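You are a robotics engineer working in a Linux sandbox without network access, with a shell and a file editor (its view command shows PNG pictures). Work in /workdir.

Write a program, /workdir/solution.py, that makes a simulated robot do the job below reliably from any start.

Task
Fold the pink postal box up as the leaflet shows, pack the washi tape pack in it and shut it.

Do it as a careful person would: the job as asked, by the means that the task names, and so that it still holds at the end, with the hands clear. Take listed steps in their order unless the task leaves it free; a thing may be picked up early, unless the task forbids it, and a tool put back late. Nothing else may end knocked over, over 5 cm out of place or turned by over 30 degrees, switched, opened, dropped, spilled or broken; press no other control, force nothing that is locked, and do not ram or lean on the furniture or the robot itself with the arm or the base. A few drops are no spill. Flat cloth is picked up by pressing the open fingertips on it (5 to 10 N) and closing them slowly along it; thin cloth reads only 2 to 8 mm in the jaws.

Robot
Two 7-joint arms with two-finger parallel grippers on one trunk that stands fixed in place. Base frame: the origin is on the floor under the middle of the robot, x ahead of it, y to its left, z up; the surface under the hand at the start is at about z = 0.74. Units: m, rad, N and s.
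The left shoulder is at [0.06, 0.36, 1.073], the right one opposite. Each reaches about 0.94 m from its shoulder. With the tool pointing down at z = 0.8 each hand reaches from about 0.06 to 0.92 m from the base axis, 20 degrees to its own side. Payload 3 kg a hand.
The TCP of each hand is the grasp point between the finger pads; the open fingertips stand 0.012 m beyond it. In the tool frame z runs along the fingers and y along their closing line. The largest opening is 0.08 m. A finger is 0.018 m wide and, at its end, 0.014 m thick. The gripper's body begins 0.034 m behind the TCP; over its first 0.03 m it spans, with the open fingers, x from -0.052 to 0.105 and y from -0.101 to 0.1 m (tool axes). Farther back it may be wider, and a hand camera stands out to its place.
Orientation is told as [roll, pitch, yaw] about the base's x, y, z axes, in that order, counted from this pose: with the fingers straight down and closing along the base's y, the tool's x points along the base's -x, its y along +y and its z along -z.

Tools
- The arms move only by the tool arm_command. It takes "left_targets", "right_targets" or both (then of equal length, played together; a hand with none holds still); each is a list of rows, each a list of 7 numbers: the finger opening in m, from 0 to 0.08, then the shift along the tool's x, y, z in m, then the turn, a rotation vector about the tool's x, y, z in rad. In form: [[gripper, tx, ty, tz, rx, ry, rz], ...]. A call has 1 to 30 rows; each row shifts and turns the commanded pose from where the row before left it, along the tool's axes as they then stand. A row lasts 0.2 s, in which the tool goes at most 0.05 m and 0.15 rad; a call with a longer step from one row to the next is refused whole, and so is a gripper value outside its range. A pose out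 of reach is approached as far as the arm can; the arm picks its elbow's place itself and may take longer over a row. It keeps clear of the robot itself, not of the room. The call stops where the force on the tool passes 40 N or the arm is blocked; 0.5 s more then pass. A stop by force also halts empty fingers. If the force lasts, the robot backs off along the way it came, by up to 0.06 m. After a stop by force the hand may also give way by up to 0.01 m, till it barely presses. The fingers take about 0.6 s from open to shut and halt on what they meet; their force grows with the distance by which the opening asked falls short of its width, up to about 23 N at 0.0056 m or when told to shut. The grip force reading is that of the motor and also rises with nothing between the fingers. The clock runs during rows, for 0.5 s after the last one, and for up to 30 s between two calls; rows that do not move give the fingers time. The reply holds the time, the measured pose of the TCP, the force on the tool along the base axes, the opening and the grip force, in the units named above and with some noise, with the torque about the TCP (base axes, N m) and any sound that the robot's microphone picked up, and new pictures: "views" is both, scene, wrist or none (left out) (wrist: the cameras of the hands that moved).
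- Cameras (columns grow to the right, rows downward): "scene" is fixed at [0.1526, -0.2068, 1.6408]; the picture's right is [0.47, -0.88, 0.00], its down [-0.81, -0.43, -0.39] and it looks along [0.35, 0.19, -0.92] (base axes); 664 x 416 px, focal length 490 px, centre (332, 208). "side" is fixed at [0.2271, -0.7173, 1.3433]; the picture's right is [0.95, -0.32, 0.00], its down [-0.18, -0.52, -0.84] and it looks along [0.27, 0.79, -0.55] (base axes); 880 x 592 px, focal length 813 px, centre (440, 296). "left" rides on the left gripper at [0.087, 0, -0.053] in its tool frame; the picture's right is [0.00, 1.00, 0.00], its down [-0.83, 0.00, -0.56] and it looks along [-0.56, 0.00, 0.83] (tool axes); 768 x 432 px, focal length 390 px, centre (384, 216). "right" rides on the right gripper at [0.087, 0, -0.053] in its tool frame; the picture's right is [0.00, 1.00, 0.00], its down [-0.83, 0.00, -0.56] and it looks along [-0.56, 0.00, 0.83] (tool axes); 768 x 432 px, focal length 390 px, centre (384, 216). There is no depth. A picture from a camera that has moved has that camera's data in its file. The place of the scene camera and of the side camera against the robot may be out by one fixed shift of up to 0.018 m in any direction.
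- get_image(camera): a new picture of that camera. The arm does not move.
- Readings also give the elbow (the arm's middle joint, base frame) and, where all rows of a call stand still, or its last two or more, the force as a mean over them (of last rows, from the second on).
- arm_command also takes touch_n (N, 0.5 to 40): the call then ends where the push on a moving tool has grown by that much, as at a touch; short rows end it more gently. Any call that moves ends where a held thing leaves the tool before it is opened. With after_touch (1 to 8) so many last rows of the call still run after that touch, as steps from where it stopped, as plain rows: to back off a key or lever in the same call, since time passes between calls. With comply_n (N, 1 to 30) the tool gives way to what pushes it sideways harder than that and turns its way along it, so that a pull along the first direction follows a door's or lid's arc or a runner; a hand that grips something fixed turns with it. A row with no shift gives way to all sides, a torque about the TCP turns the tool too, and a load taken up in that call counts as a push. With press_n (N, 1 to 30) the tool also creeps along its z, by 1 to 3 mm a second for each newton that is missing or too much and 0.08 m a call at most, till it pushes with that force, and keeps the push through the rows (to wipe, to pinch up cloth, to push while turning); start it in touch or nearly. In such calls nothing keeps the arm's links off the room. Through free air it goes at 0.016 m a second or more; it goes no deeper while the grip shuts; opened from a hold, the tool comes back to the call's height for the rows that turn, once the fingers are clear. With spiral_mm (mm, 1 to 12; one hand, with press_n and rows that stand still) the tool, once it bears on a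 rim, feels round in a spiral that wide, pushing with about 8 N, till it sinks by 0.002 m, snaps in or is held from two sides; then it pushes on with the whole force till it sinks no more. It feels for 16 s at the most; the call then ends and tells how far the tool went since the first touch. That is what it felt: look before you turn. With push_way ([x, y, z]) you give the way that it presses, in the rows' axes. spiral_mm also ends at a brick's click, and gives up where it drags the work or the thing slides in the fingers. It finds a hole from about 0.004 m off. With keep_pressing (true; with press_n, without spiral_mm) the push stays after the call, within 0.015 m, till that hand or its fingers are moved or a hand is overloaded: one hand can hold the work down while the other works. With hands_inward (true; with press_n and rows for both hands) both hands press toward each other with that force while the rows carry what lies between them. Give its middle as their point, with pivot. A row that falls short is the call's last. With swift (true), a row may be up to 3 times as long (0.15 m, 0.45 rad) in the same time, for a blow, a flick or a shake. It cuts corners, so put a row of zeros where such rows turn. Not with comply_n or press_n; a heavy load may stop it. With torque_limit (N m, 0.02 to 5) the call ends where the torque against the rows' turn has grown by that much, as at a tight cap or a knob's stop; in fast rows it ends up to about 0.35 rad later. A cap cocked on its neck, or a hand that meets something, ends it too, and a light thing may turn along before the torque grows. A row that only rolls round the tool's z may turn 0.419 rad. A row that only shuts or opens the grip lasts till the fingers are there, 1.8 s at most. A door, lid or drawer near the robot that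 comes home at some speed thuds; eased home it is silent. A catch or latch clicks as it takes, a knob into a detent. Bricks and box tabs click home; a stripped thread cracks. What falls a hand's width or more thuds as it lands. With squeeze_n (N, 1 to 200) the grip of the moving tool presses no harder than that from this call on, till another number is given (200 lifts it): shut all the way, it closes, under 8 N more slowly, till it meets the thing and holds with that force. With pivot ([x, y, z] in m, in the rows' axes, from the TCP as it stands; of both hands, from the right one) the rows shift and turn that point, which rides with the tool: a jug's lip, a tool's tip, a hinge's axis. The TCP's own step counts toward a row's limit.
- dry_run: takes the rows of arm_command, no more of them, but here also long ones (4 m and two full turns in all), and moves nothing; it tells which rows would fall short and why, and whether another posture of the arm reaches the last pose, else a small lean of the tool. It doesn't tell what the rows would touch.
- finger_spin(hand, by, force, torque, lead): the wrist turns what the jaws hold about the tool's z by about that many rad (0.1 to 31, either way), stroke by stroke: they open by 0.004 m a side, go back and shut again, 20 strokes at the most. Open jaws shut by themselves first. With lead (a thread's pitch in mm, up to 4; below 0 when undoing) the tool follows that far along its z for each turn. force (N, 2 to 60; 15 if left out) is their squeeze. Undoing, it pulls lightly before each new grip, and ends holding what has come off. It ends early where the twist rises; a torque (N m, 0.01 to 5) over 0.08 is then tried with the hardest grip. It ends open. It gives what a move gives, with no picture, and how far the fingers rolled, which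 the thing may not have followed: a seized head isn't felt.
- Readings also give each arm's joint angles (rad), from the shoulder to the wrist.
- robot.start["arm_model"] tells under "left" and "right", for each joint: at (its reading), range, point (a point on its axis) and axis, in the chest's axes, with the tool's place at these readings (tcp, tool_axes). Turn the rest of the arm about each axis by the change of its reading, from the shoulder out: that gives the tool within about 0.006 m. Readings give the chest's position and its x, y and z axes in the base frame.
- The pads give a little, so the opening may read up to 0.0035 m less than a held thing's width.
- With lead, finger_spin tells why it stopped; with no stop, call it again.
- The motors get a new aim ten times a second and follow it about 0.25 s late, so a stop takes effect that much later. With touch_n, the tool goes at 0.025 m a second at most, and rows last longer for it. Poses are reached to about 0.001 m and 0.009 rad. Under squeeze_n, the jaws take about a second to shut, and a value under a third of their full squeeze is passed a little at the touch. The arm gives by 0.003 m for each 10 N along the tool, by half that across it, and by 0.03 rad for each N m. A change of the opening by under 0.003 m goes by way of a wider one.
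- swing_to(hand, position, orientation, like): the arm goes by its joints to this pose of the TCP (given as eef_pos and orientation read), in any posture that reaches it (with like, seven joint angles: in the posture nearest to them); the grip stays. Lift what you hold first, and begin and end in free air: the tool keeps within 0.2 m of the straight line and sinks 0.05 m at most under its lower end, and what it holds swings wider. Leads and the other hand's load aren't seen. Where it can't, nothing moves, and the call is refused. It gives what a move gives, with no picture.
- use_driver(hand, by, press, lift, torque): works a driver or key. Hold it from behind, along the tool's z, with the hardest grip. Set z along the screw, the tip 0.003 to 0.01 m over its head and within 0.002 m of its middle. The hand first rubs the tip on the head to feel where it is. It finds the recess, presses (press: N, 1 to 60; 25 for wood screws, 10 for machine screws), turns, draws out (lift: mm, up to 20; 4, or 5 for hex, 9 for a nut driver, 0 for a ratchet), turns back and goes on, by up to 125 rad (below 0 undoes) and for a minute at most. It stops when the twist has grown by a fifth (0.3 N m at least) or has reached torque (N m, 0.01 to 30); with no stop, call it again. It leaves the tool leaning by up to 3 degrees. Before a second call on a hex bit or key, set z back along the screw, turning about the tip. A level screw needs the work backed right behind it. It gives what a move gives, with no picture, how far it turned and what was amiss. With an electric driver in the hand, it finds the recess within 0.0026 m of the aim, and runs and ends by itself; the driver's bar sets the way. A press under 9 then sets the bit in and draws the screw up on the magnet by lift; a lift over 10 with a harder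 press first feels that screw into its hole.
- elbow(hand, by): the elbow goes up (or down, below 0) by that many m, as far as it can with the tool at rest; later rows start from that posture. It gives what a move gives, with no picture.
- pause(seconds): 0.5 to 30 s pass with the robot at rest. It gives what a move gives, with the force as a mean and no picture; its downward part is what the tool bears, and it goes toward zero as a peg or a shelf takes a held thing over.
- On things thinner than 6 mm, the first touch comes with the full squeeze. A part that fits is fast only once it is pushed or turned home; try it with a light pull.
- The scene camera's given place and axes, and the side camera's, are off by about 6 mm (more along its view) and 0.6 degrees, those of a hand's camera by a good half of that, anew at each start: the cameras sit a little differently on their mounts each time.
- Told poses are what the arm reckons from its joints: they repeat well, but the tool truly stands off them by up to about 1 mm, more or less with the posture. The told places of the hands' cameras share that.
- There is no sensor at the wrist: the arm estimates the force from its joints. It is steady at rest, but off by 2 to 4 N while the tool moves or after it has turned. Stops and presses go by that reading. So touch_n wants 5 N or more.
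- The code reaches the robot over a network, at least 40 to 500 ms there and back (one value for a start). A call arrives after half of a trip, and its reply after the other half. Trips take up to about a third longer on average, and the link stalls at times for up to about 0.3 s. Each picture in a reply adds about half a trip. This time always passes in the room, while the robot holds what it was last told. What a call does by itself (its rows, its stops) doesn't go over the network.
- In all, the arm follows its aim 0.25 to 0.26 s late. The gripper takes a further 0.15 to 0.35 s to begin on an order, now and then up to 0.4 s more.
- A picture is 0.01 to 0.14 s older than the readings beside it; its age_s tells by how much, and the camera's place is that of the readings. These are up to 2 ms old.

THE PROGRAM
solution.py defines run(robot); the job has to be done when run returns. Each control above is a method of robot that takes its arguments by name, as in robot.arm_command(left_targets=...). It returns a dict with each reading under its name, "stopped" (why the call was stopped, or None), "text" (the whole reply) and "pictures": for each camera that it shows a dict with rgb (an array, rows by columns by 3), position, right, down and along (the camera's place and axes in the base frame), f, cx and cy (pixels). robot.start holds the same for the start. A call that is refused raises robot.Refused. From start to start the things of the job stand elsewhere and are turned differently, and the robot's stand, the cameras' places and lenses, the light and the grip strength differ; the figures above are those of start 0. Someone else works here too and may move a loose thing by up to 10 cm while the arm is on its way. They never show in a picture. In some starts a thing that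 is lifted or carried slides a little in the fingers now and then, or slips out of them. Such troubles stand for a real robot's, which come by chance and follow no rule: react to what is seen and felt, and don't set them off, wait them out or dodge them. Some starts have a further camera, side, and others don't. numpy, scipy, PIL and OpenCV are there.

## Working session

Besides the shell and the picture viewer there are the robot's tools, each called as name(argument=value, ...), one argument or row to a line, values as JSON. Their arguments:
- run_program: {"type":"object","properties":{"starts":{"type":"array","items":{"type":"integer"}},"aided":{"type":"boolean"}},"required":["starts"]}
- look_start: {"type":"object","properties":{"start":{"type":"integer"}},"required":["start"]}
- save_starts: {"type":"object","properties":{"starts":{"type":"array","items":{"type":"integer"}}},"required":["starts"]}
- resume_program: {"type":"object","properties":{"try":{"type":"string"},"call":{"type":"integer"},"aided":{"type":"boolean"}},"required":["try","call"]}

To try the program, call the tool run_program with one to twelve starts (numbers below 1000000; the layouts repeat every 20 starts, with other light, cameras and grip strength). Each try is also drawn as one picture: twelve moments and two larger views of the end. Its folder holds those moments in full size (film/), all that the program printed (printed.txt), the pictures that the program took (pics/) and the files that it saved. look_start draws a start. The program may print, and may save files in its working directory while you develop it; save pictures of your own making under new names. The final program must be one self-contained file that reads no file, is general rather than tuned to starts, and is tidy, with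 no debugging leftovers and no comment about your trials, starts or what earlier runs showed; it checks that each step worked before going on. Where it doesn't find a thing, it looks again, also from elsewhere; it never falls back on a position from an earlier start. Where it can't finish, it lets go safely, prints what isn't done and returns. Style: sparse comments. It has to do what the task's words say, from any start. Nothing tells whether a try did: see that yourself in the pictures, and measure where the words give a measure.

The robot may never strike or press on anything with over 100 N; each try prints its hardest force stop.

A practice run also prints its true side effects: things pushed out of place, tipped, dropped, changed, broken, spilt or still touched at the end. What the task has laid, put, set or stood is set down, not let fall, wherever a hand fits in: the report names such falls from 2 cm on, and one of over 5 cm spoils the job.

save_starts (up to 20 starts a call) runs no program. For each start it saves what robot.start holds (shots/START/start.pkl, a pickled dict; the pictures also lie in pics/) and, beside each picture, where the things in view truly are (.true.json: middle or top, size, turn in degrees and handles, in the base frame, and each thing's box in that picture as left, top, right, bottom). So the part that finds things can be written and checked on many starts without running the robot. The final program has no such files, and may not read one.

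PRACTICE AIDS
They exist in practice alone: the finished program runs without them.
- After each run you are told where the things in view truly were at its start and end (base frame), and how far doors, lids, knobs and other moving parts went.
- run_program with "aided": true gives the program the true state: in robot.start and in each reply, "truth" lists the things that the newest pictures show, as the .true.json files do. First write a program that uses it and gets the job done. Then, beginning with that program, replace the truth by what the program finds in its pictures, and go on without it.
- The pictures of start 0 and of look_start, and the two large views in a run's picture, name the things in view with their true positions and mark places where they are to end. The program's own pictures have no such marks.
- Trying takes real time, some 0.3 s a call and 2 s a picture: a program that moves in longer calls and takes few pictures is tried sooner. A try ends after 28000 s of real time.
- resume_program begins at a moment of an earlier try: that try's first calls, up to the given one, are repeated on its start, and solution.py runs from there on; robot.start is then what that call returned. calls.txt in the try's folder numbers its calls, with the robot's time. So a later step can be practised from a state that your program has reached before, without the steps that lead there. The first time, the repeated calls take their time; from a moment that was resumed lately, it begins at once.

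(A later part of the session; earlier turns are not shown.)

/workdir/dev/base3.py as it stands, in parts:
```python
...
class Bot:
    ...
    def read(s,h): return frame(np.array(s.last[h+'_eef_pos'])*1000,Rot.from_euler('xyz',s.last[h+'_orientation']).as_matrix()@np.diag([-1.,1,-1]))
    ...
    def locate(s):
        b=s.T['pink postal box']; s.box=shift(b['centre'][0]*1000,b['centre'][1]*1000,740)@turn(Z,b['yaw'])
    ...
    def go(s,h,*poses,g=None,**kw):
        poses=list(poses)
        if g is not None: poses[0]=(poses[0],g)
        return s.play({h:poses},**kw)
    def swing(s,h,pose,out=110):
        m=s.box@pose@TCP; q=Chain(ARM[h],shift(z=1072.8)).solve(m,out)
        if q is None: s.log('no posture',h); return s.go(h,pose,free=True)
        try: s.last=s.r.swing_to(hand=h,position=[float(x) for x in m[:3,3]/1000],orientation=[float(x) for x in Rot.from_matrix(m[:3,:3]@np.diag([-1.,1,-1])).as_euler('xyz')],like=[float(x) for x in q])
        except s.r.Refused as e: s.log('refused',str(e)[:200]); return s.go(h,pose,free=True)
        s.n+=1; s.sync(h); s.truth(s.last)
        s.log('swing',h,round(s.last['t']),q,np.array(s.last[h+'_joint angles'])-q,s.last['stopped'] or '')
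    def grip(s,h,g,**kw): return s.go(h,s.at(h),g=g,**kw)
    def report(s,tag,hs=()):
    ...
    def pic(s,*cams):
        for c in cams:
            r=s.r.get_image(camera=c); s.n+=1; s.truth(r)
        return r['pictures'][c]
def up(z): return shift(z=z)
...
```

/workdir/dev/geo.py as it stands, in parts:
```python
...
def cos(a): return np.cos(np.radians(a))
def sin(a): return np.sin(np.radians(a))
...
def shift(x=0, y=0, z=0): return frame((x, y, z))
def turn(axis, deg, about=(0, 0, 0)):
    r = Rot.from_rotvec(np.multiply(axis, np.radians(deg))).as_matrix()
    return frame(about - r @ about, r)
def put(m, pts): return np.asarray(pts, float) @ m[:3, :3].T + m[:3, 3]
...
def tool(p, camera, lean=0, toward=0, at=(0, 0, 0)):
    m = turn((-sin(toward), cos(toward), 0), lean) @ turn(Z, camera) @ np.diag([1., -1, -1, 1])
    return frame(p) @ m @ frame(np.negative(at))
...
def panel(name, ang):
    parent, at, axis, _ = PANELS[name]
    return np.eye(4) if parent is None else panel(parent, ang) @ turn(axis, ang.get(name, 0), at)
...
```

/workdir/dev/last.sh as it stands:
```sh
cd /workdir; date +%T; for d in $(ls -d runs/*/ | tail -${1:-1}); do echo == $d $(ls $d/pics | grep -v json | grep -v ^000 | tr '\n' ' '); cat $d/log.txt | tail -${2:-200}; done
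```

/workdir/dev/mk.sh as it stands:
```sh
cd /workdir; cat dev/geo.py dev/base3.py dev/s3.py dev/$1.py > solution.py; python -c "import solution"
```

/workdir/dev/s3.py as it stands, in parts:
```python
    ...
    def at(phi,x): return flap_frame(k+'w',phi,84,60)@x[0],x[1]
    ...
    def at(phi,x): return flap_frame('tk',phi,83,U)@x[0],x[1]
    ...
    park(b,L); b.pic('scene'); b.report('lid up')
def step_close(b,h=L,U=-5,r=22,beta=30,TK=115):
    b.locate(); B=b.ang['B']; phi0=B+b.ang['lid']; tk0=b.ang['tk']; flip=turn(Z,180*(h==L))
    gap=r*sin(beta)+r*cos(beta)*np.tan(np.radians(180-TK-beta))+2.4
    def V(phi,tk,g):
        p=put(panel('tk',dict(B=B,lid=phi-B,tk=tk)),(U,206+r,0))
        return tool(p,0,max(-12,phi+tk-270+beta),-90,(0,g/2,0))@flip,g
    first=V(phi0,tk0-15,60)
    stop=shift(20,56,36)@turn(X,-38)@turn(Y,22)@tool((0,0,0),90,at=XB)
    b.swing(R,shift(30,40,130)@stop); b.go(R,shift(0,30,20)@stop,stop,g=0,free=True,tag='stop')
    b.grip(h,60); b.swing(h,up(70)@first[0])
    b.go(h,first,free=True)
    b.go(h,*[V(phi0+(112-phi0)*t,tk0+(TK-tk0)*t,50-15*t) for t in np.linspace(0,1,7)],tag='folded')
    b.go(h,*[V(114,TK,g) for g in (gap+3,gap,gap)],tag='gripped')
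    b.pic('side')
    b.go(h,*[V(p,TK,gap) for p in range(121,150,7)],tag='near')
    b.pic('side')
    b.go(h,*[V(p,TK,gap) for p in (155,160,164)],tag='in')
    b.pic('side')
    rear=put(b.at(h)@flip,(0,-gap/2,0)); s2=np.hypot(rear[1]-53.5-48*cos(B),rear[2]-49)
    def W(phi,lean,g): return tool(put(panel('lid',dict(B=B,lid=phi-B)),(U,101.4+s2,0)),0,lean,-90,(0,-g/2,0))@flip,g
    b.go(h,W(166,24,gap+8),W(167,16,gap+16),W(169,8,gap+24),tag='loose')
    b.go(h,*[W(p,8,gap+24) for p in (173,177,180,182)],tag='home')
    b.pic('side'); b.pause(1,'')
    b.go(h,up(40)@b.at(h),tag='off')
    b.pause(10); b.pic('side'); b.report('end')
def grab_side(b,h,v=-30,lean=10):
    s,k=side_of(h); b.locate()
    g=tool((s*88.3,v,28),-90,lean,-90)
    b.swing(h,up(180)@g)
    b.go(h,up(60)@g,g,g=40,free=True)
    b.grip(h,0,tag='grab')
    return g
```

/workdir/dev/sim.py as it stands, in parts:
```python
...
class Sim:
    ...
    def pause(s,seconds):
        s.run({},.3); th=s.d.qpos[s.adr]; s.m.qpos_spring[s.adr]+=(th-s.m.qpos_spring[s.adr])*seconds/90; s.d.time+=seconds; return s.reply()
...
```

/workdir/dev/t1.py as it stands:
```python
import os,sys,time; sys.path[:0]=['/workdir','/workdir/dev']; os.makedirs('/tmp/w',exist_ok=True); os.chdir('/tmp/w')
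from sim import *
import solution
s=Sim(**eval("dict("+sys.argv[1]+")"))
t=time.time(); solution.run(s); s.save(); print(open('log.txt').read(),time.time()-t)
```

View /workdir/pics/s.png

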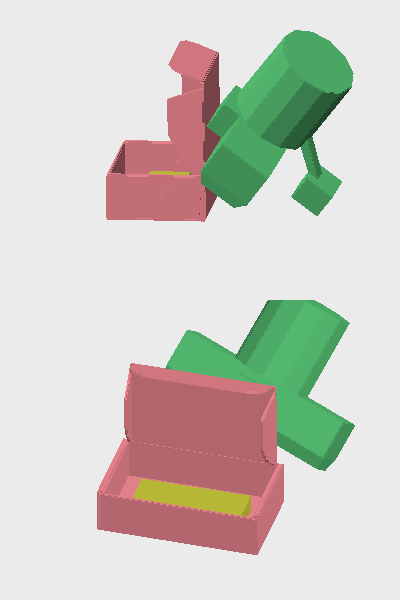

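```bash
cd /workdir && python - <<'E'
s=open('dev/s3.py').read()
old=s[s.index("def step_close"):s.index("def grab_side")]
new="""def step_close(b,h=L,U=0,r=27,beta=9,TK=112,peak=135):
    b.locate(); B=90; phi0=b.ang['B']+b.ang['lid']; tk0=b.ang['tk']; flip=turn(Z,180*(h==L))
    gap=r*sin(beta)+r*cos(beta)*np.tan(np.radians(180-TK-beta))+2.4
    def V(phi,tk,g=gap,lean=None):
        p=put(panel('tk',dict(B=B,lid=phi-B,tk=tk)),(U,206+r,0))
        return tool(p,0,max(-52,phi+tk-270+beta) if lean is None else lean,-90,(0,g/2,0))@flip,g
    first=V(phi0,tk0-15,70,-35)
    b.grip(h,70); b.swing(h,up(70)@first[0])
    b.go(h,first,free=True)
    b.go(h,*[V(phi0+(92-phi0)*t,tk0+(peak-tk0)*t,70-20*t,-35) for t in np.linspace(0,1,9)],tag='folded')
    b.pause(3,'')
    b.go(h,V(100,122),*[V(105,TK)]*2,tag='gripped')
    b.pic('side')
    b.go(h,*[V(p,TK) for p in range(112,135,7)],tag='half')
    b.go(h,*[V(p,TK) for p in (140,146,151)],tag='near')
    b.pic('side')
    b.go(h,*[V(p,TK) for p in (155,159,162)],tag='in')
    b.pic('side')
    rear=put(b.at(h)@flip,(0,-gap/2,0)); s2=np.hypot(rear[1]-53.5-48*cos(B),rear[2]-49)
    def W(phi,lean,g): return tool(put(panel('lid',dict(B=B,lid=phi-B)),(U,101.4+s2,0)),0,lean,-90,(0,-g/2,0))@flip,g
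    b.go(h,W(163,12,gap+6),W(164,10,gap+12),W(165,8,80),W(166,5,80),tag='loose')
    b.go(h,*[W(p,3,80) for p in (170,174,177,180,183)],tag='home')
    b.pic('side'); b.pause(1,'')
    b.go(h,up(40)@b.at(h),tag='off')
    b.pause(10); b.pic('side'); b.report('end')
"""
s=s.replace(old,new)
open('dev/s3.py','w').write(s)
E
sh dev/mk.sh e42;  python dev/t1.py "k=140,fmu=.6,$(cat dev/up.txt)" | cut -c1-250
```

```text
swing right 2 [ 0.6 -0.5 -0.8  2.7 -0.5  0.8 -0.5] [0. 0. 0. 0. 0. 0. 0.] 
swing left 5 [-0.1  0.7  0.9  1.7 -0.   1.4 -0.6] [0. 0. 0. 0. 0. 0. 0.] 
[6:8] folded l[-0 51 121] e[-0.1 -0.2 0.6] F[-2 -1 3] g50.2 |box[-9 15 1] 2/0 F=90 B=88 lfe=90 lbe=90 rfe=90 rbe=90 lO=90 lT=90 lI=90 rO=90 rT=90 rI=90 lid=3 lw=97 rw=97 tk=116 {Lf:tk=5}
[8:12] gripped l[-0 23 118] e[-0.4 -0.1 1 ] F[-2 -0 4] g51.4 |box[-13 6 1] -0/0 B=91 lid=20 tk=103 {Lf:tk=5 Lf:lid=10}
[10:13] half l[-0 -6 95] e[-0.4 -0.2 0.9] F[-2 -1 5] g51.4 |box[-13 7 1] -0/0 lid=46 tk=98 {Lf:lid=5 Lf:tk=3}
[11:14] near l[-0 -17 74] e[-0.3 -0.2 0.6] F[-2 -1 3] g51.3 |box[-13 8 1] -0/0 lid=63 tk=94 {Lf:lid=3 Lf:tk=3}
[13:15] in l[-0 -20 60] e[-0.2 -0.2 0.5] F[-1 -1 3] g51.3 |box[-13 10 1] -0/0 lid=73 tk=89 {Lf:lid=3 Lf:tk=1}
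[15:16] loose l[-0 -36 59] e[-0.2 -0.1 0.5] F[-1 -0 2] g80.0 |box[-14 5 1] -0/0 lid=76 tk=74 {Lf:lid=3 Lf:tk=1}
[16:17] home l[-1 -38 49] e[-1.4 -0.1 4 ] F[-6 -1 18] g80.0 |box[-16 5 1] -0/0 lid=87 tk=54 {Lf:lid=12}
[19:19] off l[-0 -38 85] e[-0 0 0.1] F[-0 0 0] g80.0 |box[-16 1 1] -1/0 lid=54 tk=67 {Lf:lid=12}
[20:30] pause |box[-16 1 1] -1/0 {Lf:lid=1}
[21:30] end |box[-16 1 1] -1/0
 4.06670618057251
```

```bash
cd /workdir && python - <<'E'
s=open('dev/s3.py').read()
old=s[s.index("    first=V(phi0,tk0-15,70,-35)"):s.index("    b.pic('side')\n    b.go(h,*[V(p,TK) for p in range(112")]
new="""    def N(depth,g,lean,phi=90,back=0): return panel('lid',dict(B=B,lid=phi-B))@shift(U,206-depth,-back)@turn(X,-90)@tool((0,0,0),0,lean,90,(0,-g/2,0))@flip,g
    first=N(-20,44,22,phi0,14)
    b.grip(h,44); b.swing(h,up(70)@first[0])
    b.go(h,first,free=True)
    b.go(h,N(10,44,22,phi0,14),N(14,36,22,phi0,6),N(22,30,20),N(30,28,10),N(33,28,0),tag='folded',v=6)
    b.go(h,*[N(33,g,0) for g in (22,16,10,peak,peak,peak)],tag='pinched')
    b.pic('side')
    b.pause(3,'')
    b.go(h,*[N(33,g,0) for g in (10,16,22)],N(33,30,20),V(95,TK,45),*[V(105,TK)]*2,tag='gripped')
"""
s=s.replace(old,new).replace("TK=112,peak=135","TK=114,peak=4")
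open('dev/s3.py','w').write(s)
E
sh dev/mk.sh e42;  python dev/t1.py "k=140,fmu=.6,$(cat dev/up.txt)" | cut -c1-250
```

```text
swing right 2 [ 0.6 -0.5 -0.8  2.7 -0.5  0.8 -0.5] [0. 0. 0. 0. 0. 0. 0.] 
swing left 5 [-0.2  0.5  1.1  1.8 -0.1  1.3 -0.6] [0. 0. 0. 0. 0. 0. 0.] 
[6:9] folded l[-0 40 121] e[-0.3 -0 0.7] F[1 0 1] g28.6 |box[-11 12 1] 1/0 F=90 B=91 lfe=90 lbe=90 rfe=90 rbe=90 lO=90 lT=90 lI=90 rO=90 rT=90 rI=90 lid=8 lw=97 rw=97 tk=136 {Lf:tk=5 Lf:lid=4}
[7:10] pinched l[-0 53 121] e[-0.3 0.1 0.7] F[-2 1 3] g5.2 |box[-12 9 1] 0/0 lid=5 tk=174 {Lf:tk=4 Lf:lid=6}
[10:16] gripped l[-0 23 118] e[-0.1 0.3 0.6] F[-1 1 3] g47.9 |box[-14 -1 1] -0/0 lid=12 tk=114 {Lf:lid=4 Lf:tk=2}
[12:18] half l[-0 -6 96] e[-0.2 0.1 0.8] F[-2 0 3] g47.9 |box[-15 -4 1] -0/0 lid=37 tk=119 {Lf:lid=4 Lf:tk=2}
[13:18] near l[-0 -18 75] e[-0.3 -0.1 0.9] F[-0 -2 1] g48.0 |box[-18 -6 1] -0/0 lid=56 tk=122 {Lf:lid=5 Lf:tk=2}
[15:19] in l[-0 -21 61] e[-0.4 -0.2 0.8] F[-2 -1 4] g48.0 |box[-19 -5 1] -0/0 lid=68 {Lf:lid=5 Lf:tk=2}
[17:20] loose l[-0 -39 60] e[-0.2 -0 0.7] F[0 0 0] g80.0 |box[-20 -10 1] -0/0 lid=71 tk=103 {Lf:lid=4 Lf:tk=1}
[18:22] home l[-0 -41 46] e[-0.3 -0 0.6] F[-2 -0 3] g80.0 |box[-21 -10 1] -0/0 lid=92 {Lf:lid=5}
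[21:24] off l[-0 -41 85] e[-0 -0 -0] F[0 0 0] g80.0 |box[-22 -11 1] -0/0 lid=51 {Lf:lid=3}
[22:34] pause |box[-22 -11 1] -0/0
[23:34] end |box[-22 -11 1] -0/0
 4.8665032386779785
```

resume_program(
  try="044_start16",
  call=201,
  aided=true,
)

```text
start 16: the program ran to its end; ended at 428 s after 17 calls; force stops 1, the hardest at 40 N; side effects: post box lid is still touched; post box flap is still touched; picture: runs/046_start16/film.png
truly, at the start (base frame, m): pink postal box middle [0.359, -0.101, 0.741], turned -94.0 degrees; washi tape pack middle [0.578, 0.098, 0.75], turned 55.0 degrees; pink postal box inside top [0.363, -0.101, 0.742], turned -94.0 degrees; pink postal box right back ear middle [0.427, -0.218, 0.741], turned to 0.0 degrees (shut 90.0, open 0.0); pink postal box right lid wing middle [0.507, -0.212, 0.741], turned to 0.0 degrees (shut 90.0, open 0.0); leaflet middle [0.784, -0.115, 0.873], turned -90.0 degrees; pink postal box right inner wall middle [0.347, -0.267, 0.741], turned to 0.0 degrees (shut 90.0, open 0.0); pink postal box right wall top middle [0.349, -0.242, 0.741], turned to 0.0 degrees (shut 90.0, open 0.0); letter peg middle [0.475, -0.5, 0.767], turned -90.0 degrees; pink postal box left lid wing middle [0.522, -0.013, 0.741], turned to 0.0 degrees (shut 90.0, open 0.0); pink postal box right outer wall middle [0.351, -0.215, 0.741], turned to 0.0 degrees (shut 90.0, open 0.0); letter peg middle [0.42, -0.5, 0.767], turned -90.0 degrees; letter peg middle [0.53, -0.5, 0.767], turned -90.0 degrees; letter rack middle [0.475, -0.5, 0.75], turned -90.0 degrees; pink postal box lid middle [0.513, -0.112, 0.741], turned to -0.0 degrees (shut 90.0, open 0.0); pink postal box back wall middle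 [0.437, -0.106, 0.741], turned to -0.0 degrees (shut 90.0, open 0.0)
truly, at the end (base frame, m): pink postal box middle [0.269, -0.083, 0.743], turned -84.0 degrees; washi tape pack middle [0.267, -0.083, 0.754], turned 93.0 degrees; pink postal box inside top [0.273, -0.083, 0.744], turned -84.0 degrees; pink postal box lid middle [0.364, -0.073, 0.822], turned to -51.4 degrees (shut 90.0, open 0.0); pink postal box tuck flap middle [0.383, -0.071, 0.856], turned to 134.8 degrees (shut 90.0, open 0.0); pink postal box back wall middle [0.323, -0.078, 0.765], turned to 91.6 degrees (shut 90.0, open 0.0); pink postal box left lid wing middle [0.346, 0.006, 0.837], turned to 96.5 degrees (shut 90.0, open 0.0); pink postal box right lid wing middle [0.363, -0.154, 0.837], turned to 97.5 degrees (shut 90.0, open 0.0); pink postal box left back ear middle [0.29, 0.008, 0.764], turned to 89.5 degrees (shut 90.0, open 0.0); pink postal box left wall top middle [0.262, 0.005, 0.791], turned to 91.8 degrees (shut 90.0, open 0.0); pink postal box right wall top middle [0.28, -0.171, 0.791], turned to 87.9 degrees (shut 90.0, open 0.0); pink postal box left inner wall middle [0.261, 0.003, 0.767], turned to 88.3 degrees (shut 90.0, open 0.0); pink postal box right inner wall middle [0.279, -0.168, 0.767], turned to 91.2 degrees (shut 90.0, open 0.0); pink postal box left outer wall middle [0.261, 0.007, 0.767], turned to 89.5 degrees (shut 90.0, open 0.0); pink postal box right outer wall middle [0.28, -0.174, 0.767], turned to 89.4 degrees (shut 90.0, open 0.0); pink postal box front wall middle [0.217, -0.089, 0.768], turned to 89.8 degrees (shut 90.0, open 0.0)
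truly, parts that move: pink postal box right back ear turns from 90 (shut) to 0 (open) degrees: 0 at the start, 0 to 0 on the way, 0 at the end; pink postal box right lid wing turns from 90 (shut) to 0 (open) degrees: 0 at the start, 0 to 97.6 on the way, 97.5 at the end; pink postal box right inner wall turns from 90 (shut) to 0 (open) degrees: 0 at the start, 0 to 91.2 on the way, 91.2 at the end; pink postal box right wall top turns from 90 (shut) to 0 (open) degrees: 0 at the start, 0 to 87.9 on the way, 87.9 at the end; pink postal box left lid wing turns from 90 (shut) to 0 (open) degrees: 0 at the start, 0 to 96.6 on the way, 96.5 at the end; pink postal box right outer wall turns from 90 (shut) to 0 (open) degrees: 0 at the start, 0 to 89.5 on the way, 89.4 at the end; pink postal box lid turns from 90 (shut) to 0 (open) degrees: -0 at the start, -51.7 to -0 on the way, -51.4 at the end; pink postal box back wall turns from 90 (shut) to 0 (open) degrees: -0 at the start, -0 to 91.6 on the way, 91.6 at the end
```

```bash
cd /workdir && sh dev/last.sh | grep -v ^swing | cut -c1-200; cat > dev/sides.py <<'E'
import cv2,numpy as np,glob,sys
d=sorted(glob.glob('/workdir/runs/*/'))[-1]
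f=sorted(glob.glob(d+'pics/*_side.png'))[-int(sys.argv[1]):]
cv2.imwrite('/workdir/pics/m.png',np.hstack([cv2.imread(x)[190:510,180:500] for x in f]))
E
python dev/sides.py 6
```

```text
02:11:52
== runs/046_start16/ 246_scene.png 253_side.png 257_side.png 260_side.png 262_side.png 263_scene.png
[6:414] folded l[-1 40 121] e[-0.7 -0.2 0.2] F[1 -2 0] g28.2 |box[ 0 -15 2] 0/1 F=90 B=91 lfe=90 lbe=90 lO=90 lT=92 lI=88 rO=89 rT=88 lid=-12 lw=96 rw=98 tk=85
[7:416] pinched l[-0 52 120] e[-0.2 -0.1 -0.3] F[-0 -3 0] g18.7 |box[ 1 -60 32] 0/8 lid=-36 tk=110
[10:423] gripped l[-0 23 118] e[-0 0.3 0.1] F[1 -3 -2] g47.9 |box[ 0 -63 1] 0/0 lid=-32 tk=76
[12:425] half l[-1 -5 96] e[-0.6 0.7 1.1] F[0 -0 3] g47.9 |box[-0 -98 1] 0/0 tk=123
[13:426] near l[ 0 -17 76] e[0.4 0.1 1.2] F[-1 -0 2] g47.8 |box[ 0 -120 1] 0/0 lid=-50 tk=136
[15:427] STOP in l[ 0 -18 74] e[0 0 0] F[0 -1 2] g47.9 |box[ 0 -121 3] 0/2 lid=-52 !!stopped in row 3 (left hand): the force on the tool passed its limit at 40 N (the readings are from after the stop)
```

View /workdir/pics/m.png

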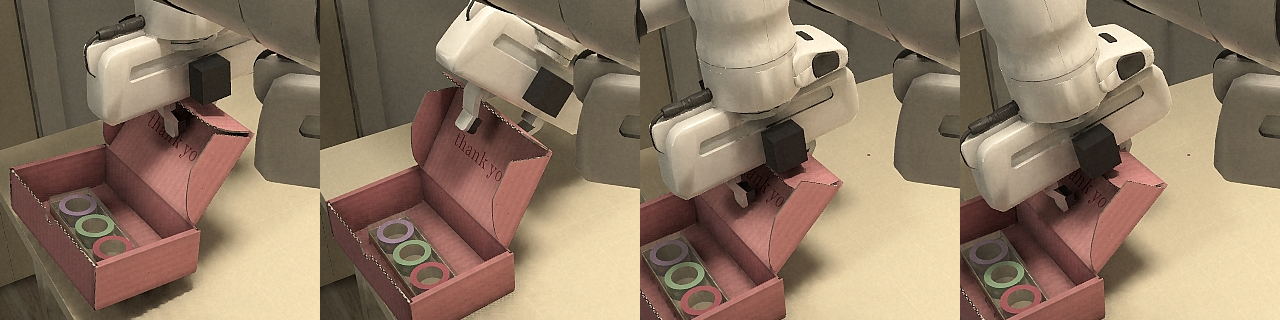

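```bash
cd /workdir && python - <<'E'
s=open('dev/s3.py').read()
old=s[s.index("    def N(depth,g"):s.index("    b.pic('side')\n    b.go(h,*[V(p,TK) for p in range(112")]
new="""    def N(tk,phi=92):
        lean=np.interp(tk,[120,170],[30,0])
        return V(phi,tk,r*sin(tk)/cos(lean)+np.interp(tk,[60,100,175],[20,4,2]),phi-90-lean)
    first=N(tk0-25,phi0)
    b.grip(h,44); b.swing(h,up(70)@first[0])
    b.go(h,first,free=True,tag='at')
    b.go(h,*[N(tk0+(110-tk0)*t,phi0+(92-phi0)*t) for t in np.linspace(0,1,7)],tag='folded')
    b.go(h,*[N(a) for a in np.linspace(118,peak,8)],N(peak),tag='pinched')
    b.pic('side')
    b.pause(3,'')
    b.go(h,*[N(a) for a in np.linspace(peak,125,5)],V(97,TK,45),*[V(105,TK)]*2,tag='gripped')
"""
s=s.replace(old,new).replace("TK=114,peak=4","TK=114,peak=175")
open('dev/s3.py','w').write(s)
E
sh dev/mk.sh e42;  python dev/t1.py "k=140,fmu=.8,$(cat dev/up.txt)" | cut -c1-250 | tail -n +4 | head -7
```

```text
[6:7] folded l[-0 39 137] e[-0.2 -0.1 0.6] F[-2 -1 3] g33.2 |box[-1 4 1] 1/0 B=91 lid=3 tk=106 {Lf:tk=3}
[7:9] pinched l[-0 50 128] e[-0.5 0 1 ] F[-3 0 5] g5.5 |box[-3 7 1] 0/0 lid=5 tk=171 {Lf:tk=5 Lf:lid=9}
[10:15] gripped l[-0 23 118] e[-0.2 0.2 0.7] F[-2 1 4] g47.8 |box[-5 2 1] 0/0 lid=15 tk=112 {Lf:lid=5 Lf:tk=4}
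[12:16] half l[-0 -6 96] e[-0.4 -0 0.9] F[-2 -0 4] g47.9 |box[-5 -0 1] 0/0 lid=41 tk=114 {Lf:tk=1 Lf:lid=5}
[13:17] near l[-0 -18 75] e[-0.3 -0.1 0.7] F[-1 -1 3] g48.0 |box[-6 -0 1] 0/0 lid=59 {Lf:lid=4 Lf:tk=1}
[15:18] in l[-0 -21 61] e[-0.3 -0.2 0.7] F[1 0 2] g48.0 |box[-6 2 1] 0/0 lid=71 tk=111 {Lf:lid=4 Lf:tk=1}
[17:19] loose l[-0 -39 60] e[-0.3 -0.1 0.6] F[-2 -0 3] g80.0 |box[-7 -2 1] 0/0 lid=74 tk=101 {Lf:lid=4 Lf:tk=0}
```

resume_program(
  try="044_start16",
  call=201,
  aided=true,
)

```text
start 16: the program ran to its end; ended at 445 s after 23 calls; force stops 0; side effects: post box lid is still touched; picture: runs/047_start16/film.png
truly, at the start (base frame, m): pink postal box middle [0.359, -0.101, 0.741], turned -94.0 degrees; washi tape pack middle [0.578, 0.098, 0.75], turned 55.0 degrees; pink postal box inside top [0.363, -0.101, 0.742], turned -94.0 degrees; pink postal box right back ear middle [0.427, -0.218, 0.741], turned to 0.0 degrees (shut 90.0, open 0.0); pink postal box right lid wing middle [0.507, -0.212, 0.741], turned to 0.0 degrees (shut 90.0, open 0.0); leaflet middle [0.784, -0.115, 0.873], turned -90.0 degrees; pink postal box right inner wall middle [0.347, -0.267, 0.741], turned to 0.0 degrees (shut 90.0, open 0.0); pink postal box right wall top middle [0.349, -0.242, 0.741], turned to 0.0 degrees (shut 90.0, open 0.0); letter peg middle [0.475, -0.5, 0.767], turned -90.0 degrees; pink postal box left lid wing middle [0.522, -0.013, 0.741], turned to 0.0 degrees (shut 90.0, open 0.0); pink postal box right outer wall middle [0.351, -0.215, 0.741], turned to 0.0 degrees (shut 90.0, open 0.0); letter peg middle [0.42, -0.5, 0.767], turned -90.0 degrees; letter peg middle [0.53, -0.5, 0.767], turned -90.0 degrees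; letter rack middle [0.475, -0.5, 0.75], turned -90.0 degrees; pink postal box lid middle [0.513, -0.112, 0.741], turned to -0.0 degrees (shut 90.0, open 0.0); pink postal box back wall middle [0.437, -0.106, 0.741], turned to -0.0 degrees (shut 90.0, open 0.0)
truly, at the end (base frame, m): pink postal box middle [0.363, -0.072, 0.741], turned -87.0 degrees; washi tape pack middle [0.36, -0.071, 0.752], turned 93.0 degrees; pink postal box inside top [0.367, -0.072, 0.742], turned -87.0 degrees; pink postal box tuck flap middle [0.336, -0.074, 0.854], turned to 100.4 degrees (shut 90.0, open 0.0); pink postal box lid middle [0.383, -0.071, 0.83], turned to 38.3 degrees (shut 90.0, open 0.0); pink postal box front wall middle [0.309, -0.075, 0.765], turned to 89.7 degrees (shut 90.0, open 0.0); pink postal box right lid wing middle [0.372, -0.152, 0.82], turned to 97.5 degrees (shut 90.0, open 0.0); pink postal box left lid wing middle [0.364, 0.008, 0.82], turned to 96.5 degrees (shut 90.0, open 0.0); pink postal box back wall middle [0.416, -0.07, 0.765], turned to 90.8 degrees (shut 90.0, open 0.0); pink postal box right wall top middle [0.367, -0.161, 0.789], turned to 87.9 degrees (shut 90.0, open 0.0); pink postal box left wall top middle [0.359, 0.016, 0.789], turned to 91.7 degrees (shut 90.0, open 0.0); pink postal box right inner wall middle [0.367, -0.158, 0.766], turned to 91.3 degrees (shut 90.0, open 0.0); pink postal box left inner wall middle [0.359, 0.014, 0.765], turned to 88.2 degrees (shut 90.0, open 0.0); pink postal box right outer wall middle [0.367, -0.163, 0.765], turned to 89.4 degrees (shut 90.0, open 0.0); pink postal box left front ear middle [0.328, 0.015, 0.764], turned to 89.5 degrees (shut 90.0, open 0.0); pink postal box left outer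 wall middle [0.359, 0.019, 0.765], turned to 89.5 degrees (shut 90.0, open 0.0)
truly, parts that move: pink postal box right back ear turns from 90 (shut) to 0 (open) degrees: 0 at the start, 0 to 0 on the way, 0 at the end; pink postal box right lid wing turns from 90 (shut) to 0 (open) degrees: 0 at the start, 0 to 97.6 on the way, 97.5 at the end; pink postal box right inner wall turns from 90 (shut) to 0 (open) degrees: 0 at the start, 0 to 91.3 on the way, 91.3 at the end; pink postal box right wall top turns from 90 (shut) to 0 (open) degrees: 0 at the start, 0 to 87.9 on the way, 87.9 at the end; pink postal box left lid wing turns from 90 (shut) to 0 (open) degrees: 0 at the start, 0 to 96.6 on the way, 96.5 at the end; pink postal box right outer wall turns from 90 (shut) to 0 (open) degrees: 0 at the start, 0 to 89.4 on the way, 89.4 at the end; pink postal box lid turns from 90 (shut) to 0 (open) degrees: -0 at the start, -3.5 to 66 on the way, 38.3 at the end; pink postal box back wall turns from 90 (shut) to 0 (open) degrees: -0 at the start, -0 to 90.8 on the way, 90.8 at the end
```

```bash
cd /workdir && sh dev/last.sh | grep -v ^swing | cut -c1-200; python dev/sides.py 6
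```

```text
02:13:03
== runs/047_start16/ 246_scene.png 253_side.png 257_side.png 260_side.png 262_side.png 265_side.png 269_side.png
[5:411] at l[-1 59 164] e[-0.3 0 0.2] F[1 -2 -2] g41.5 |box[0 -0 1] 0/0 F=90 B=91 lfe=90 lbe=90 lO=90 lT=92 lI=88 rO=89 rT=88 lid=-4 lw=97 rw=98 tk=68
[6:413] folded l[-0 39 136] e[-0.4 0.1 -0 ] F[2 -3 1] g32.8 |box[0 -0 1] 0/0 lid=1 tk=112
[7:415] pinched l[-0 50 128] e[-0.4 0.4 0.9] F[0 -2 2] g4.6 |box[0 4 1] 0/0 lid=3 tk=172
[10:422] gripped l[-1 23 117] e[-1 0.5 -0.6] F[1 -4 -2] g47.4 |box[ 1 -13 1] 0/0 lid=-0 tk=123
[12:424] half l[-0 -6 95] e[-0.1 0.2 0.1] F[1 -1 0] g47.4 |box[ 1 -17 1] 0/0 lid=25 tk=131
[13:426] near l[-0 -18 74] e[-0 -0.2 -0.2] F[0 -2 2] g47.8 |box[ 2 -17 1] 0/0 lid=48 tk=135
[15:427] in l[ 0 -21 61] e[0.3 -0.1 0.5] F[-1 -0 3] g47.8 |box[ 2 -17 1] 0/0 lid=63 tk=140
[17:429] loose l[ 1 -38 60] e[0.6 0.6 0.1] F[0 -1 2] g79.7 |box[ 0 -25 1] -3/0 tk=102
[18:430] home l[ 1 -39 57] e[0.7 2.2 12.3] F[-7 -3 32] g80.1 |box[ 0 -26 1] -3/0 lid=66
[21:434] off l[ 0 -41 84] e[0.1 0.1 -0.5] F[0 -1 -2] g79.7 |box[-1 -26 1] -3/0 lid=38 tk=100
[22:444] pause |box[-1 -26 1] -3/0
[23:444] end |box[-1 -26 1] -3/0
```

View /workdir/pics/m.png

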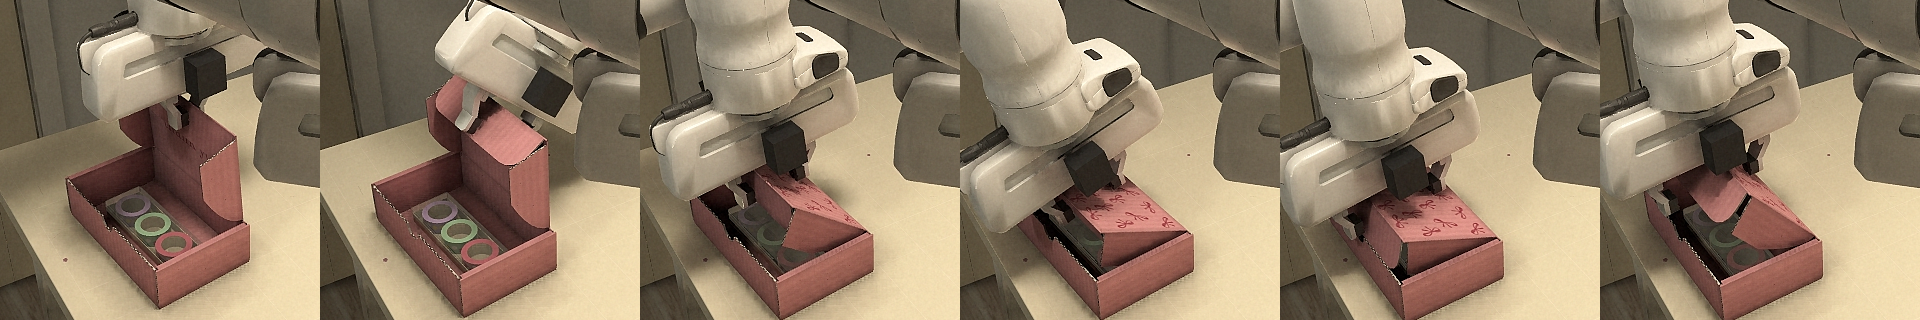

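```bash
cd /workdir && python - <<'E'
s=open('dev/s3.py').read()
s=s.replace("""    b.go(h,*[V(p,TK) for p in (140,146,151)],tag='near')
""","""    b.go(h,*[V(p,TK) for p in (140,146,151,156)],tag='near')
    b.pause(3,'')
    b.go(h,*[V(p,105,70) for p in (150,140,130)],up(40)@V(130,105,70)[0],tag='pass')
    b.pic('side'); b.locate(); p0=b.ang['B']+b.ang['lid']
    b.go(h,up(30)@V(p0,95,70)[0],V(p0,95,70),*[V(p0,TK)]*3,*[V(p,TK) for p in np.linspace(p0,151,4)],tag='again')
""")
open('dev/s3.py','w').write(s)
E
sh dev/mk.sh e42
```

```text
(no output)
```

resume_program(
  try="044_start16",
  call=201,
  aided=true,
)

```text
start 16: the program ran to its end; ended at 454 s after 27 calls; force stops 0; side effects: post box lid is still touched; picture: runs/048_start16/film.png
truly, at the start (base frame, m): pink postal box middle [0.359, -0.101, 0.741], turned -94.0 degrees; washi tape pack middle [0.578, 0.098, 0.75], turned 55.0 degrees; pink postal box inside top [0.363, -0.101, 0.742], turned -94.0 degrees; pink postal box right back ear middle [0.427, -0.218, 0.741], turned to 0.0 degrees (shut 90.0, open 0.0); pink postal box right lid wing middle [0.507, -0.212, 0.741], turned to 0.0 degrees (shut 90.0, open 0.0); leaflet middle [0.784, -0.115, 0.873], turned -90.0 degrees; pink postal box right inner wall middle [0.347, -0.267, 0.741], turned to 0.0 degrees (shut 90.0, open 0.0); pink postal box right wall top middle [0.349, -0.242, 0.741], turned to 0.0 degrees (shut 90.0, open 0.0); letter peg middle [0.475, -0.5, 0.767], turned -90.0 degrees; pink postal box left lid wing middle [0.522, -0.013, 0.741], turned to 0.0 degrees (shut 90.0, open 0.0); pink postal box right outer wall middle [0.351, -0.215, 0.741], turned to 0.0 degrees (shut 90.0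, open 0.0); letter peg middle [0.42, -0.5, 0.767], turned -90.0 degrees; letter peg middle [0.53, -0.5, 0.767], turned -90.0 degrees; letter rack middle [0.475, -0.5, 0.75], turned -90.0 degrees; pink postal box lid middle [0.513, -0.112, 0.741], turned to -0.0 degrees (shut 90.0, open 0.0); pink postal box back wall middle [0.437, -0.106, 0.741], turned to -0.0 degrees (shut 90.0, open 0.0)
truly, at the end (base frame, m): pink postal box middle [0.353, -0.075, 0.741], turned -80.0 degrees; washi tape pack middle [0.352, -0.074, 0.752], turned 101.0 degrees; pink postal box inside top [0.357, -0.075, 0.742], turned -80.0 degrees; pink postal box tuck flap middle [0.326, -0.08, 0.854], turned to 100.5 degrees (shut 90.0, open 0.0); pink postal box lid middle [0.372, -0.072, 0.83], turned to 37.3 degrees (shut 90.0, open 0.0); pink postal box front wall middle [0.3, -0.084, 0.765], turned to 89.7 degrees (shut 90.0, open 0.0); pink postal box left lid wing middle [0.344, 0.005, 0.821], turned to 96.5 degrees (shut 90.0, open 0.0); pink postal box right lid wing middle [0.371, -0.154, 0.821], turned to 97.5 degrees (shut 90.0, open 0.0); pink postal box back wall middle [0.405, -0.066, 0.765], turned to 91.6 degrees (shut 90.0, open 0.0); pink postal box left wall top middle [0.338, 0.012, 0.789], turned to 91.6 degrees (shut 90.0, open 0.0); pink postal box right wall top middle [0.368, -0.163, 0.789], turned to 87.9 degrees (shut 90.0, open 0.0); pink postal box left inner wall middle [0.339, 0.01, 0.765], turned to 88.1 degrees (shut 90.0, open 0.0); pink postal box right inner wall middle [0.367, -0.16, 0.766], turned to 91.3 degrees (shut 90.0, open 0.0); pink postal box left outer wall middle [0.338, 0.015, 0.765], turned to 89.5 degrees (shut 90.0, open 0.0); pink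 postal box right outer wall middle [0.368, -0.165, 0.765], turned to 89.4 degrees (shut 90.0, open 0.0); letter peg middle [0.475, -0.5, 0.767], turned -90.0 degrees
truly, parts that move: pink postal box right back ear turns from 90 (shut) to 0 (open) degrees: 0 at the start, 0 to 0 on the way, 0 at the end; pink postal box right lid wing turns from 90 (shut) to 0 (open) degrees: 0 at the start, 0 to 97.6 on the way, 97.5 at the end; pink postal box right inner wall turns from 90 (shut) to 0 (open) degrees: 0 at the start, 0 to 91.3 on the way, 91.3 at the end; pink postal box right wall top turns from 90 (shut) to 0 (open) degrees: 0 at the start, 0 to 87.9 on the way, 87.9 at the end; pink postal box left lid wing turns from 90 (shut) to 0 (open) degrees: 0 at the start, 0 to 96.6 on the way, 96.5 at the end; pink postal box right outer wall turns from 90 (shut) to 0 (open) degrees: 0 at the start, 0 to 89.4 on the way, 89.4 at the end; pink postal box lid turns from 90 (shut) to 0 (open) degrees: -0 at the start, -3.5 to 65.7 on the way, 37.3 at the end; pink postal box back wall turns from 90 (shut) to 0 (open) degrees: -0 at the start, -0 to 91.6 on the way, 91.6 at the end
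```

```bash
cd /workdir && sh dev/last.sh | grep -v ^swing | cut -c1-200 | tail -n +6; python dev/sides.py 4
```

```text
[10:422] gripped l[-1 23 118] e[-0.7 0.3 0.4] F[1 -4 -1] g47.8 |box[-0 -12 1] 0/0 lid=1 tk=121
[12:424] half l[-1 -5 95] e[-0.5 1 0.1] F[1 -1 0] g47.8 |box[ 0 -17 1] 0/0 lid=25 tk=131
[13:425] near l[ 0 -20 69] e[0.2 -0.3 1 ] F[-1 -1 1] g47.9 |box[ 0 -17 1] 0/0 lid=54 tk=135
[15:431] pass l[-0 2 133] e[-0 0.3 0.7] F[0 -2 -1] g69.9 |box[1 -9 1] 0/0 lid=10 tk=101
[17:436] again l[ 0 -17 75] e[0.3 0.7 0.3] F[0 -1 2] g47.9 |box[0 -7 1] 0/0 lid=56 tk=125
[19:438] in l[ 1 -21 61] e[0.9 0.1 0.7] F[0 -3 2] g47.9 |box[1 -9 1] 0/0 lid=66 tk=131
[21:439] loose l[-0 -38 61] e[-0.1 0.6 1.3] F[1 -2 2] g79.7 |box[ 0 -17 1] 0/0 tk=102
[22:441] home l[ 1 -38 60] e[0.9 2.8 15 ] F[-8 -5 34] g79.7 |box[ 0 -17 1] -1/0
[25:444] off l[-0 -41 85] e[-0.4 0.3 -0.1] F[1 -2 -2] g79.6 |box[ 0 -27 1] 4/0 lid=37
[26:454] pause |box[ 0 -27 1] 4/0
[27:454] end |box[ 0 -27 1] 4/0
```

View /workdir/pics/m.png

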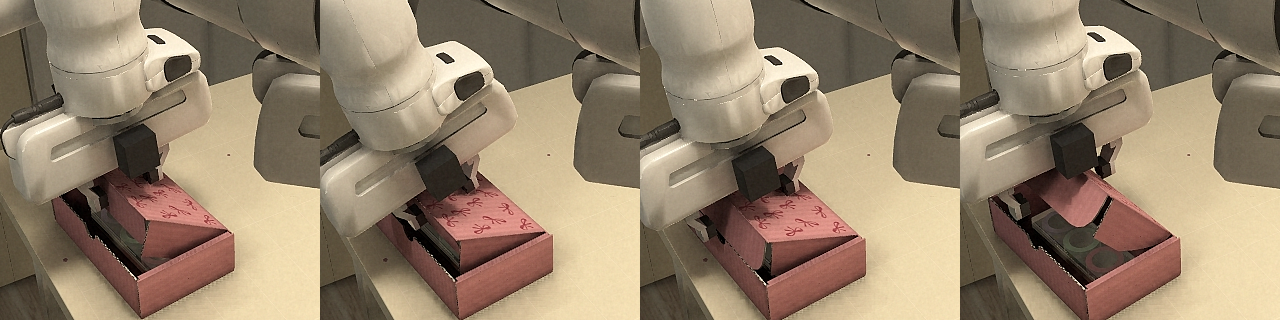

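```bash
cd /workdir && python - <<'E'
s=open('dev/s3.py').read()
a=s.index("    b.go(h,*[N(a) for a in np.linspace(peak,125,5)]"); z=s.index("    rear=put(b.at(h)@flip")
s=s[:a]+"""    b.go(h,*[N(a) for a in np.linspace(peak,115,5)],N(100),tag='eased')
    r=17; beta=15; gap=r*sin(beta)+r*cos(beta)*np.tan(np.radians(180-TK-beta))+2.4
    b.go(h,V(92,100,36),*[V(p,TK) for p in range(98,135,7)],tag='half')
    b.go(h,*[V(p,TK) for p in (140,146,151)],tag='near')
    b.pic('side')
    b.go(h,*[V(p,TK) for p in (155,159,163,166)],tag='in')
    b.pic('side')
"""+s[z:]
s=s.replace("W(163,12,gap+6),W(164,10,gap+12),W(165,8,80),W(166,5,80)","W(167,20,gap+6),W(168,14,gap+12),W(169,8,55),W(170,5,55)").replace("W(p,3,80) for p in (170,174,177,180,183)","W(p,3,55) for p in (174,177,180,182)")
open('dev/s3.py','w').write(s)
E
sh dev/mk.sh e42
```

```text
(no output)
```

resume_program(
  try="044_start16",
  call=201,
  aided=true,
)

```text
start 16: the program ran to its end; ended at 445 s after 22 calls; force stops 0; side effects: post box lid is still touched; post box flap is still touched; picture: runs/049_start16/film.png
truly, at the start (base frame, m): pink postal box middle [0.359, -0.101, 0.741], turned -94.0 degrees; washi tape pack middle [0.578, 0.098, 0.75], turned 55.0 degrees; pink postal box inside top [0.363, -0.101, 0.742], turned -94.0 degrees; pink postal box right back ear middle [0.427, -0.218, 0.741], turned to 0.0 degrees (shut 90.0, open 0.0); pink postal box right lid wing middle [0.507, -0.212, 0.741], turned to 0.0 degrees (shut 90.0, open 0.0); leaflet middle [0.784, -0.115, 0.873], turned -90.0 degrees; pink postal box right inner wall middle [0.347, -0.267, 0.741], turned to 0.0 degrees (shut 90.0, open 0.0); pink postal box right wall top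 middle [0.349, -0.242, 0.741], turned to 0.0 degrees (shut 90.0, open 0.0); letter peg middle [0.475, -0.5, 0.767], turned -90.0 degrees; pink postal box left lid wing middle [0.522, -0.013, 0.741], turned to 0.0 degrees (shut 90.0, open 0.0); pink postal box right outer wall middle [0.351, -0.215, 0.741], turned to 0.0 degrees (shut 90.0, open 0.0); letter peg middle [0.42, -0.5, 0.767], turned -90.0 degrees; letter peg middle [0.53, -0.5, 0.767], turned -90.0 degrees; letter rack middle [0.475, -0.5, 0.75], turned -90.0 degrees; pink postal box lid middle [0.513, -0.112, 0.741], turned to -0.0 degrees (shut 90.0, open 0.0); pink postal box back wall middle [0.437, -0.106, 0.741], turned to -0.0 degrees (shut 90.0, open 0.0)
truly, at the end (base frame, m): pink postal box middle [0.364, -0.073, 0.741], turned -84.0 degrees; washi tape pack middle [0.365, -0.072, 0.752], turned 97.0 degrees; pink postal box tuck flap middle [0.327, -0.077, 0.838], turned to 101.6 degrees (shut 90.0, open 0.0); pink postal box lid middle [0.376, -0.072, 0.823], turned to 48.4 degrees (shut 90.0, open 0.0); pink postal box front wall middle [0.311, -0.079, 0.765], turned to 89.7 degrees (shut 90.0, open 0.0); pink postal box left lid wing middle [0.355, 0.007, 0.811], turned to 96.5 degrees (shut 90.0, open 0.0); pink postal box right lid wing middle [0.372, -0.153, 0.811], turned to 97.5 degrees (shut 90.0, open 0.0); pink postal box left wall top middle [0.354, 0.015, 0.789], turned to 91.6 degrees (shut 90.0, open 0.0); pink postal box back wall middle [0.417, -0.067, 0.765], turned to 91.1 degrees (shut 90.0, open 0.0); pink postal box right wall top middle [0.373, -0.161, 0.789], turned to 87.9 degrees (shut 90.0, open 0.0); pink postal box left inner wall middle [0.355, 0.013, 0.765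], turned to 88.2 degrees (shut 90.0, open 0.0); pink postal box right inner wall middle [0.373, -0.158, 0.766], turned to 91.3 degrees (shut 90.0, open 0.0); pink postal box left outer wall middle [0.354, 0.018, 0.765], turned to 89.5 degrees (shut 90.0, open 0.0); pink postal box right outer wall middle [0.374, -0.163, 0.765], turned to 89.4 degrees (shut 90.0, open 0.0); letter peg middle [0.475, -0.5, 0.767], turned -90.0 degrees; letter peg middle [0.53, -0.5, 0.767], turned -90.0 degrees
truly, parts that move: pink postal box right back ear turns from 90 (shut) to 0 (open) degrees: 0 at the start, 0 to 0 on the way, 0 at the end; pink postal box right lid wing turns from 90 (shut) to 0 (open) degrees: 0 at the start, 0 to 97.6 on the way, 97.5 at the end; pink postal box right inner wall turns from 90 (shut) to 0 (open) degrees: 0 at the start, 0 to 91.3 on the way, 91.3 at the end; pink postal box right wall top turns from 90 (shut) to 0 (open) degrees: 0 at the start, 0 to 87.9 on the way, 87.9 at the end; pink postal box left lid wing turns from 90 (shut) to 0 (open) degrees: 0 at the start, 0 to 96.6 on the way, 96.5 at the end; pink postal box right outer wall turns from 90 (shut) to 0 (open) degrees: 0 at the start, 0 to 89.4 on the way, 89.4 at the end; pink postal box lid turns from 90 (shut) to 0 (open) degrees: -0 at the start, -4.1 to 85.6 on the way, 48.4 at the end; pink postal box back wall turns from 90 (shut) to 0 (open) degrees: -0 at the start, -0 to 91.1 on the way, 91.1 at the end
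```

```bash
cd /workdir && sh dev/last.sh | grep -v ^swing | cut -c1-200 | tail -n +6; python dev/sides.py 4
```

```text
[10:422] eased l[ 0 39 141] e[0.3 0.6 0.1] F[1 -5 -2] g34.8 |box[-1 -6 1] 0/0 lid=-4 tk=105
[11:425] half l[-0 -2 107] e[-0.1 -0.4 0.3] F[-1 -1 -1] g47.3 |box[-0 -22 1] 0/0 lid=11 tk=118
[12:426] near l[ 1 -17 90] e[0.7 0.2 3.1] F[-1 -2 6] g47.8 |box[ 1 -21 6] 0/6 lid=39
[14:428] in l[ 0 -25 68] e[0.2 -0.4 1.1] F[2 -2 2] g47.6 |box[ 1 -14 1] 0/0 lid=55 tk=124
[16:430] loose l[ 0 -43 61] e[0.3 -0.2 1 ] F[-1 -4 2] g55.1 |box[ 1 -23 1] 0/0 lid=73 tk=111
[17:431] home l[ 1 -43 52] e[0.7 1.1 5.5] F[-1 -4 12] g57.5 |box[ 1 -21 2] 0/2 lid=86 tk=106
[20:434] off l[-1 -44 86] e[-0.9 -0.1 0.3] F[1 -1 -1] g54.7 |box[ 0 -25 1] 0/0 lid=49 tk=102
[21:444] pause |box[ 0 -25 1] 0/0
[22:444] end |box[ 0 -25 1] 0/0
```

View /workdir/pics/m.png

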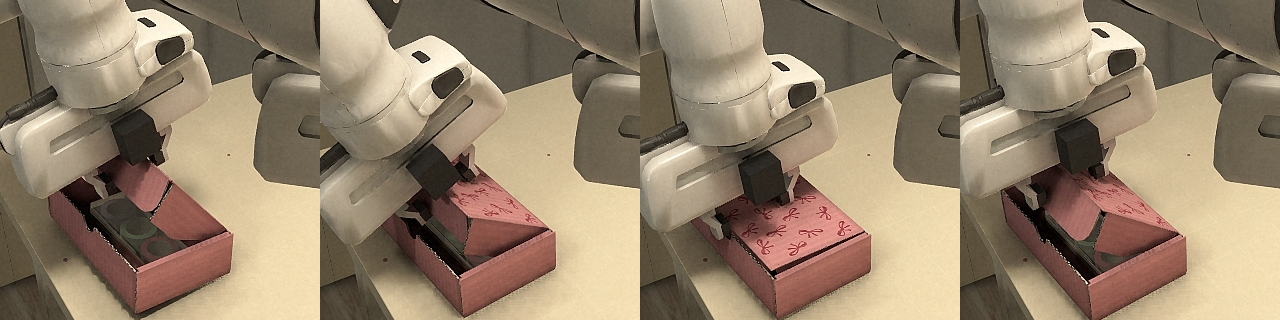

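```bash
cd /workdir && python - <<'E'
s=open('dev/s3.py').read()
s=s.replace("def V(phi,tk,g=gap,lean=None):\n","def V(phi,tk,g=None,lean=None):\n        g=g or gap\n")
s=s.replace("    b.pic('side'); b.pause(1,'')\n","    b.go(h,*[W(182,-4,g) for g in (40,25,10,0)],tag='over')\n    b.go(h,*[b.at(h)]*10,press_n=14,tag='press')\n    b.pic('side'); b.pause(1,'')\n")
open('dev/s3.py','w').write(s)
E
sh dev/mk.sh e42
```

```text
(no output)
```

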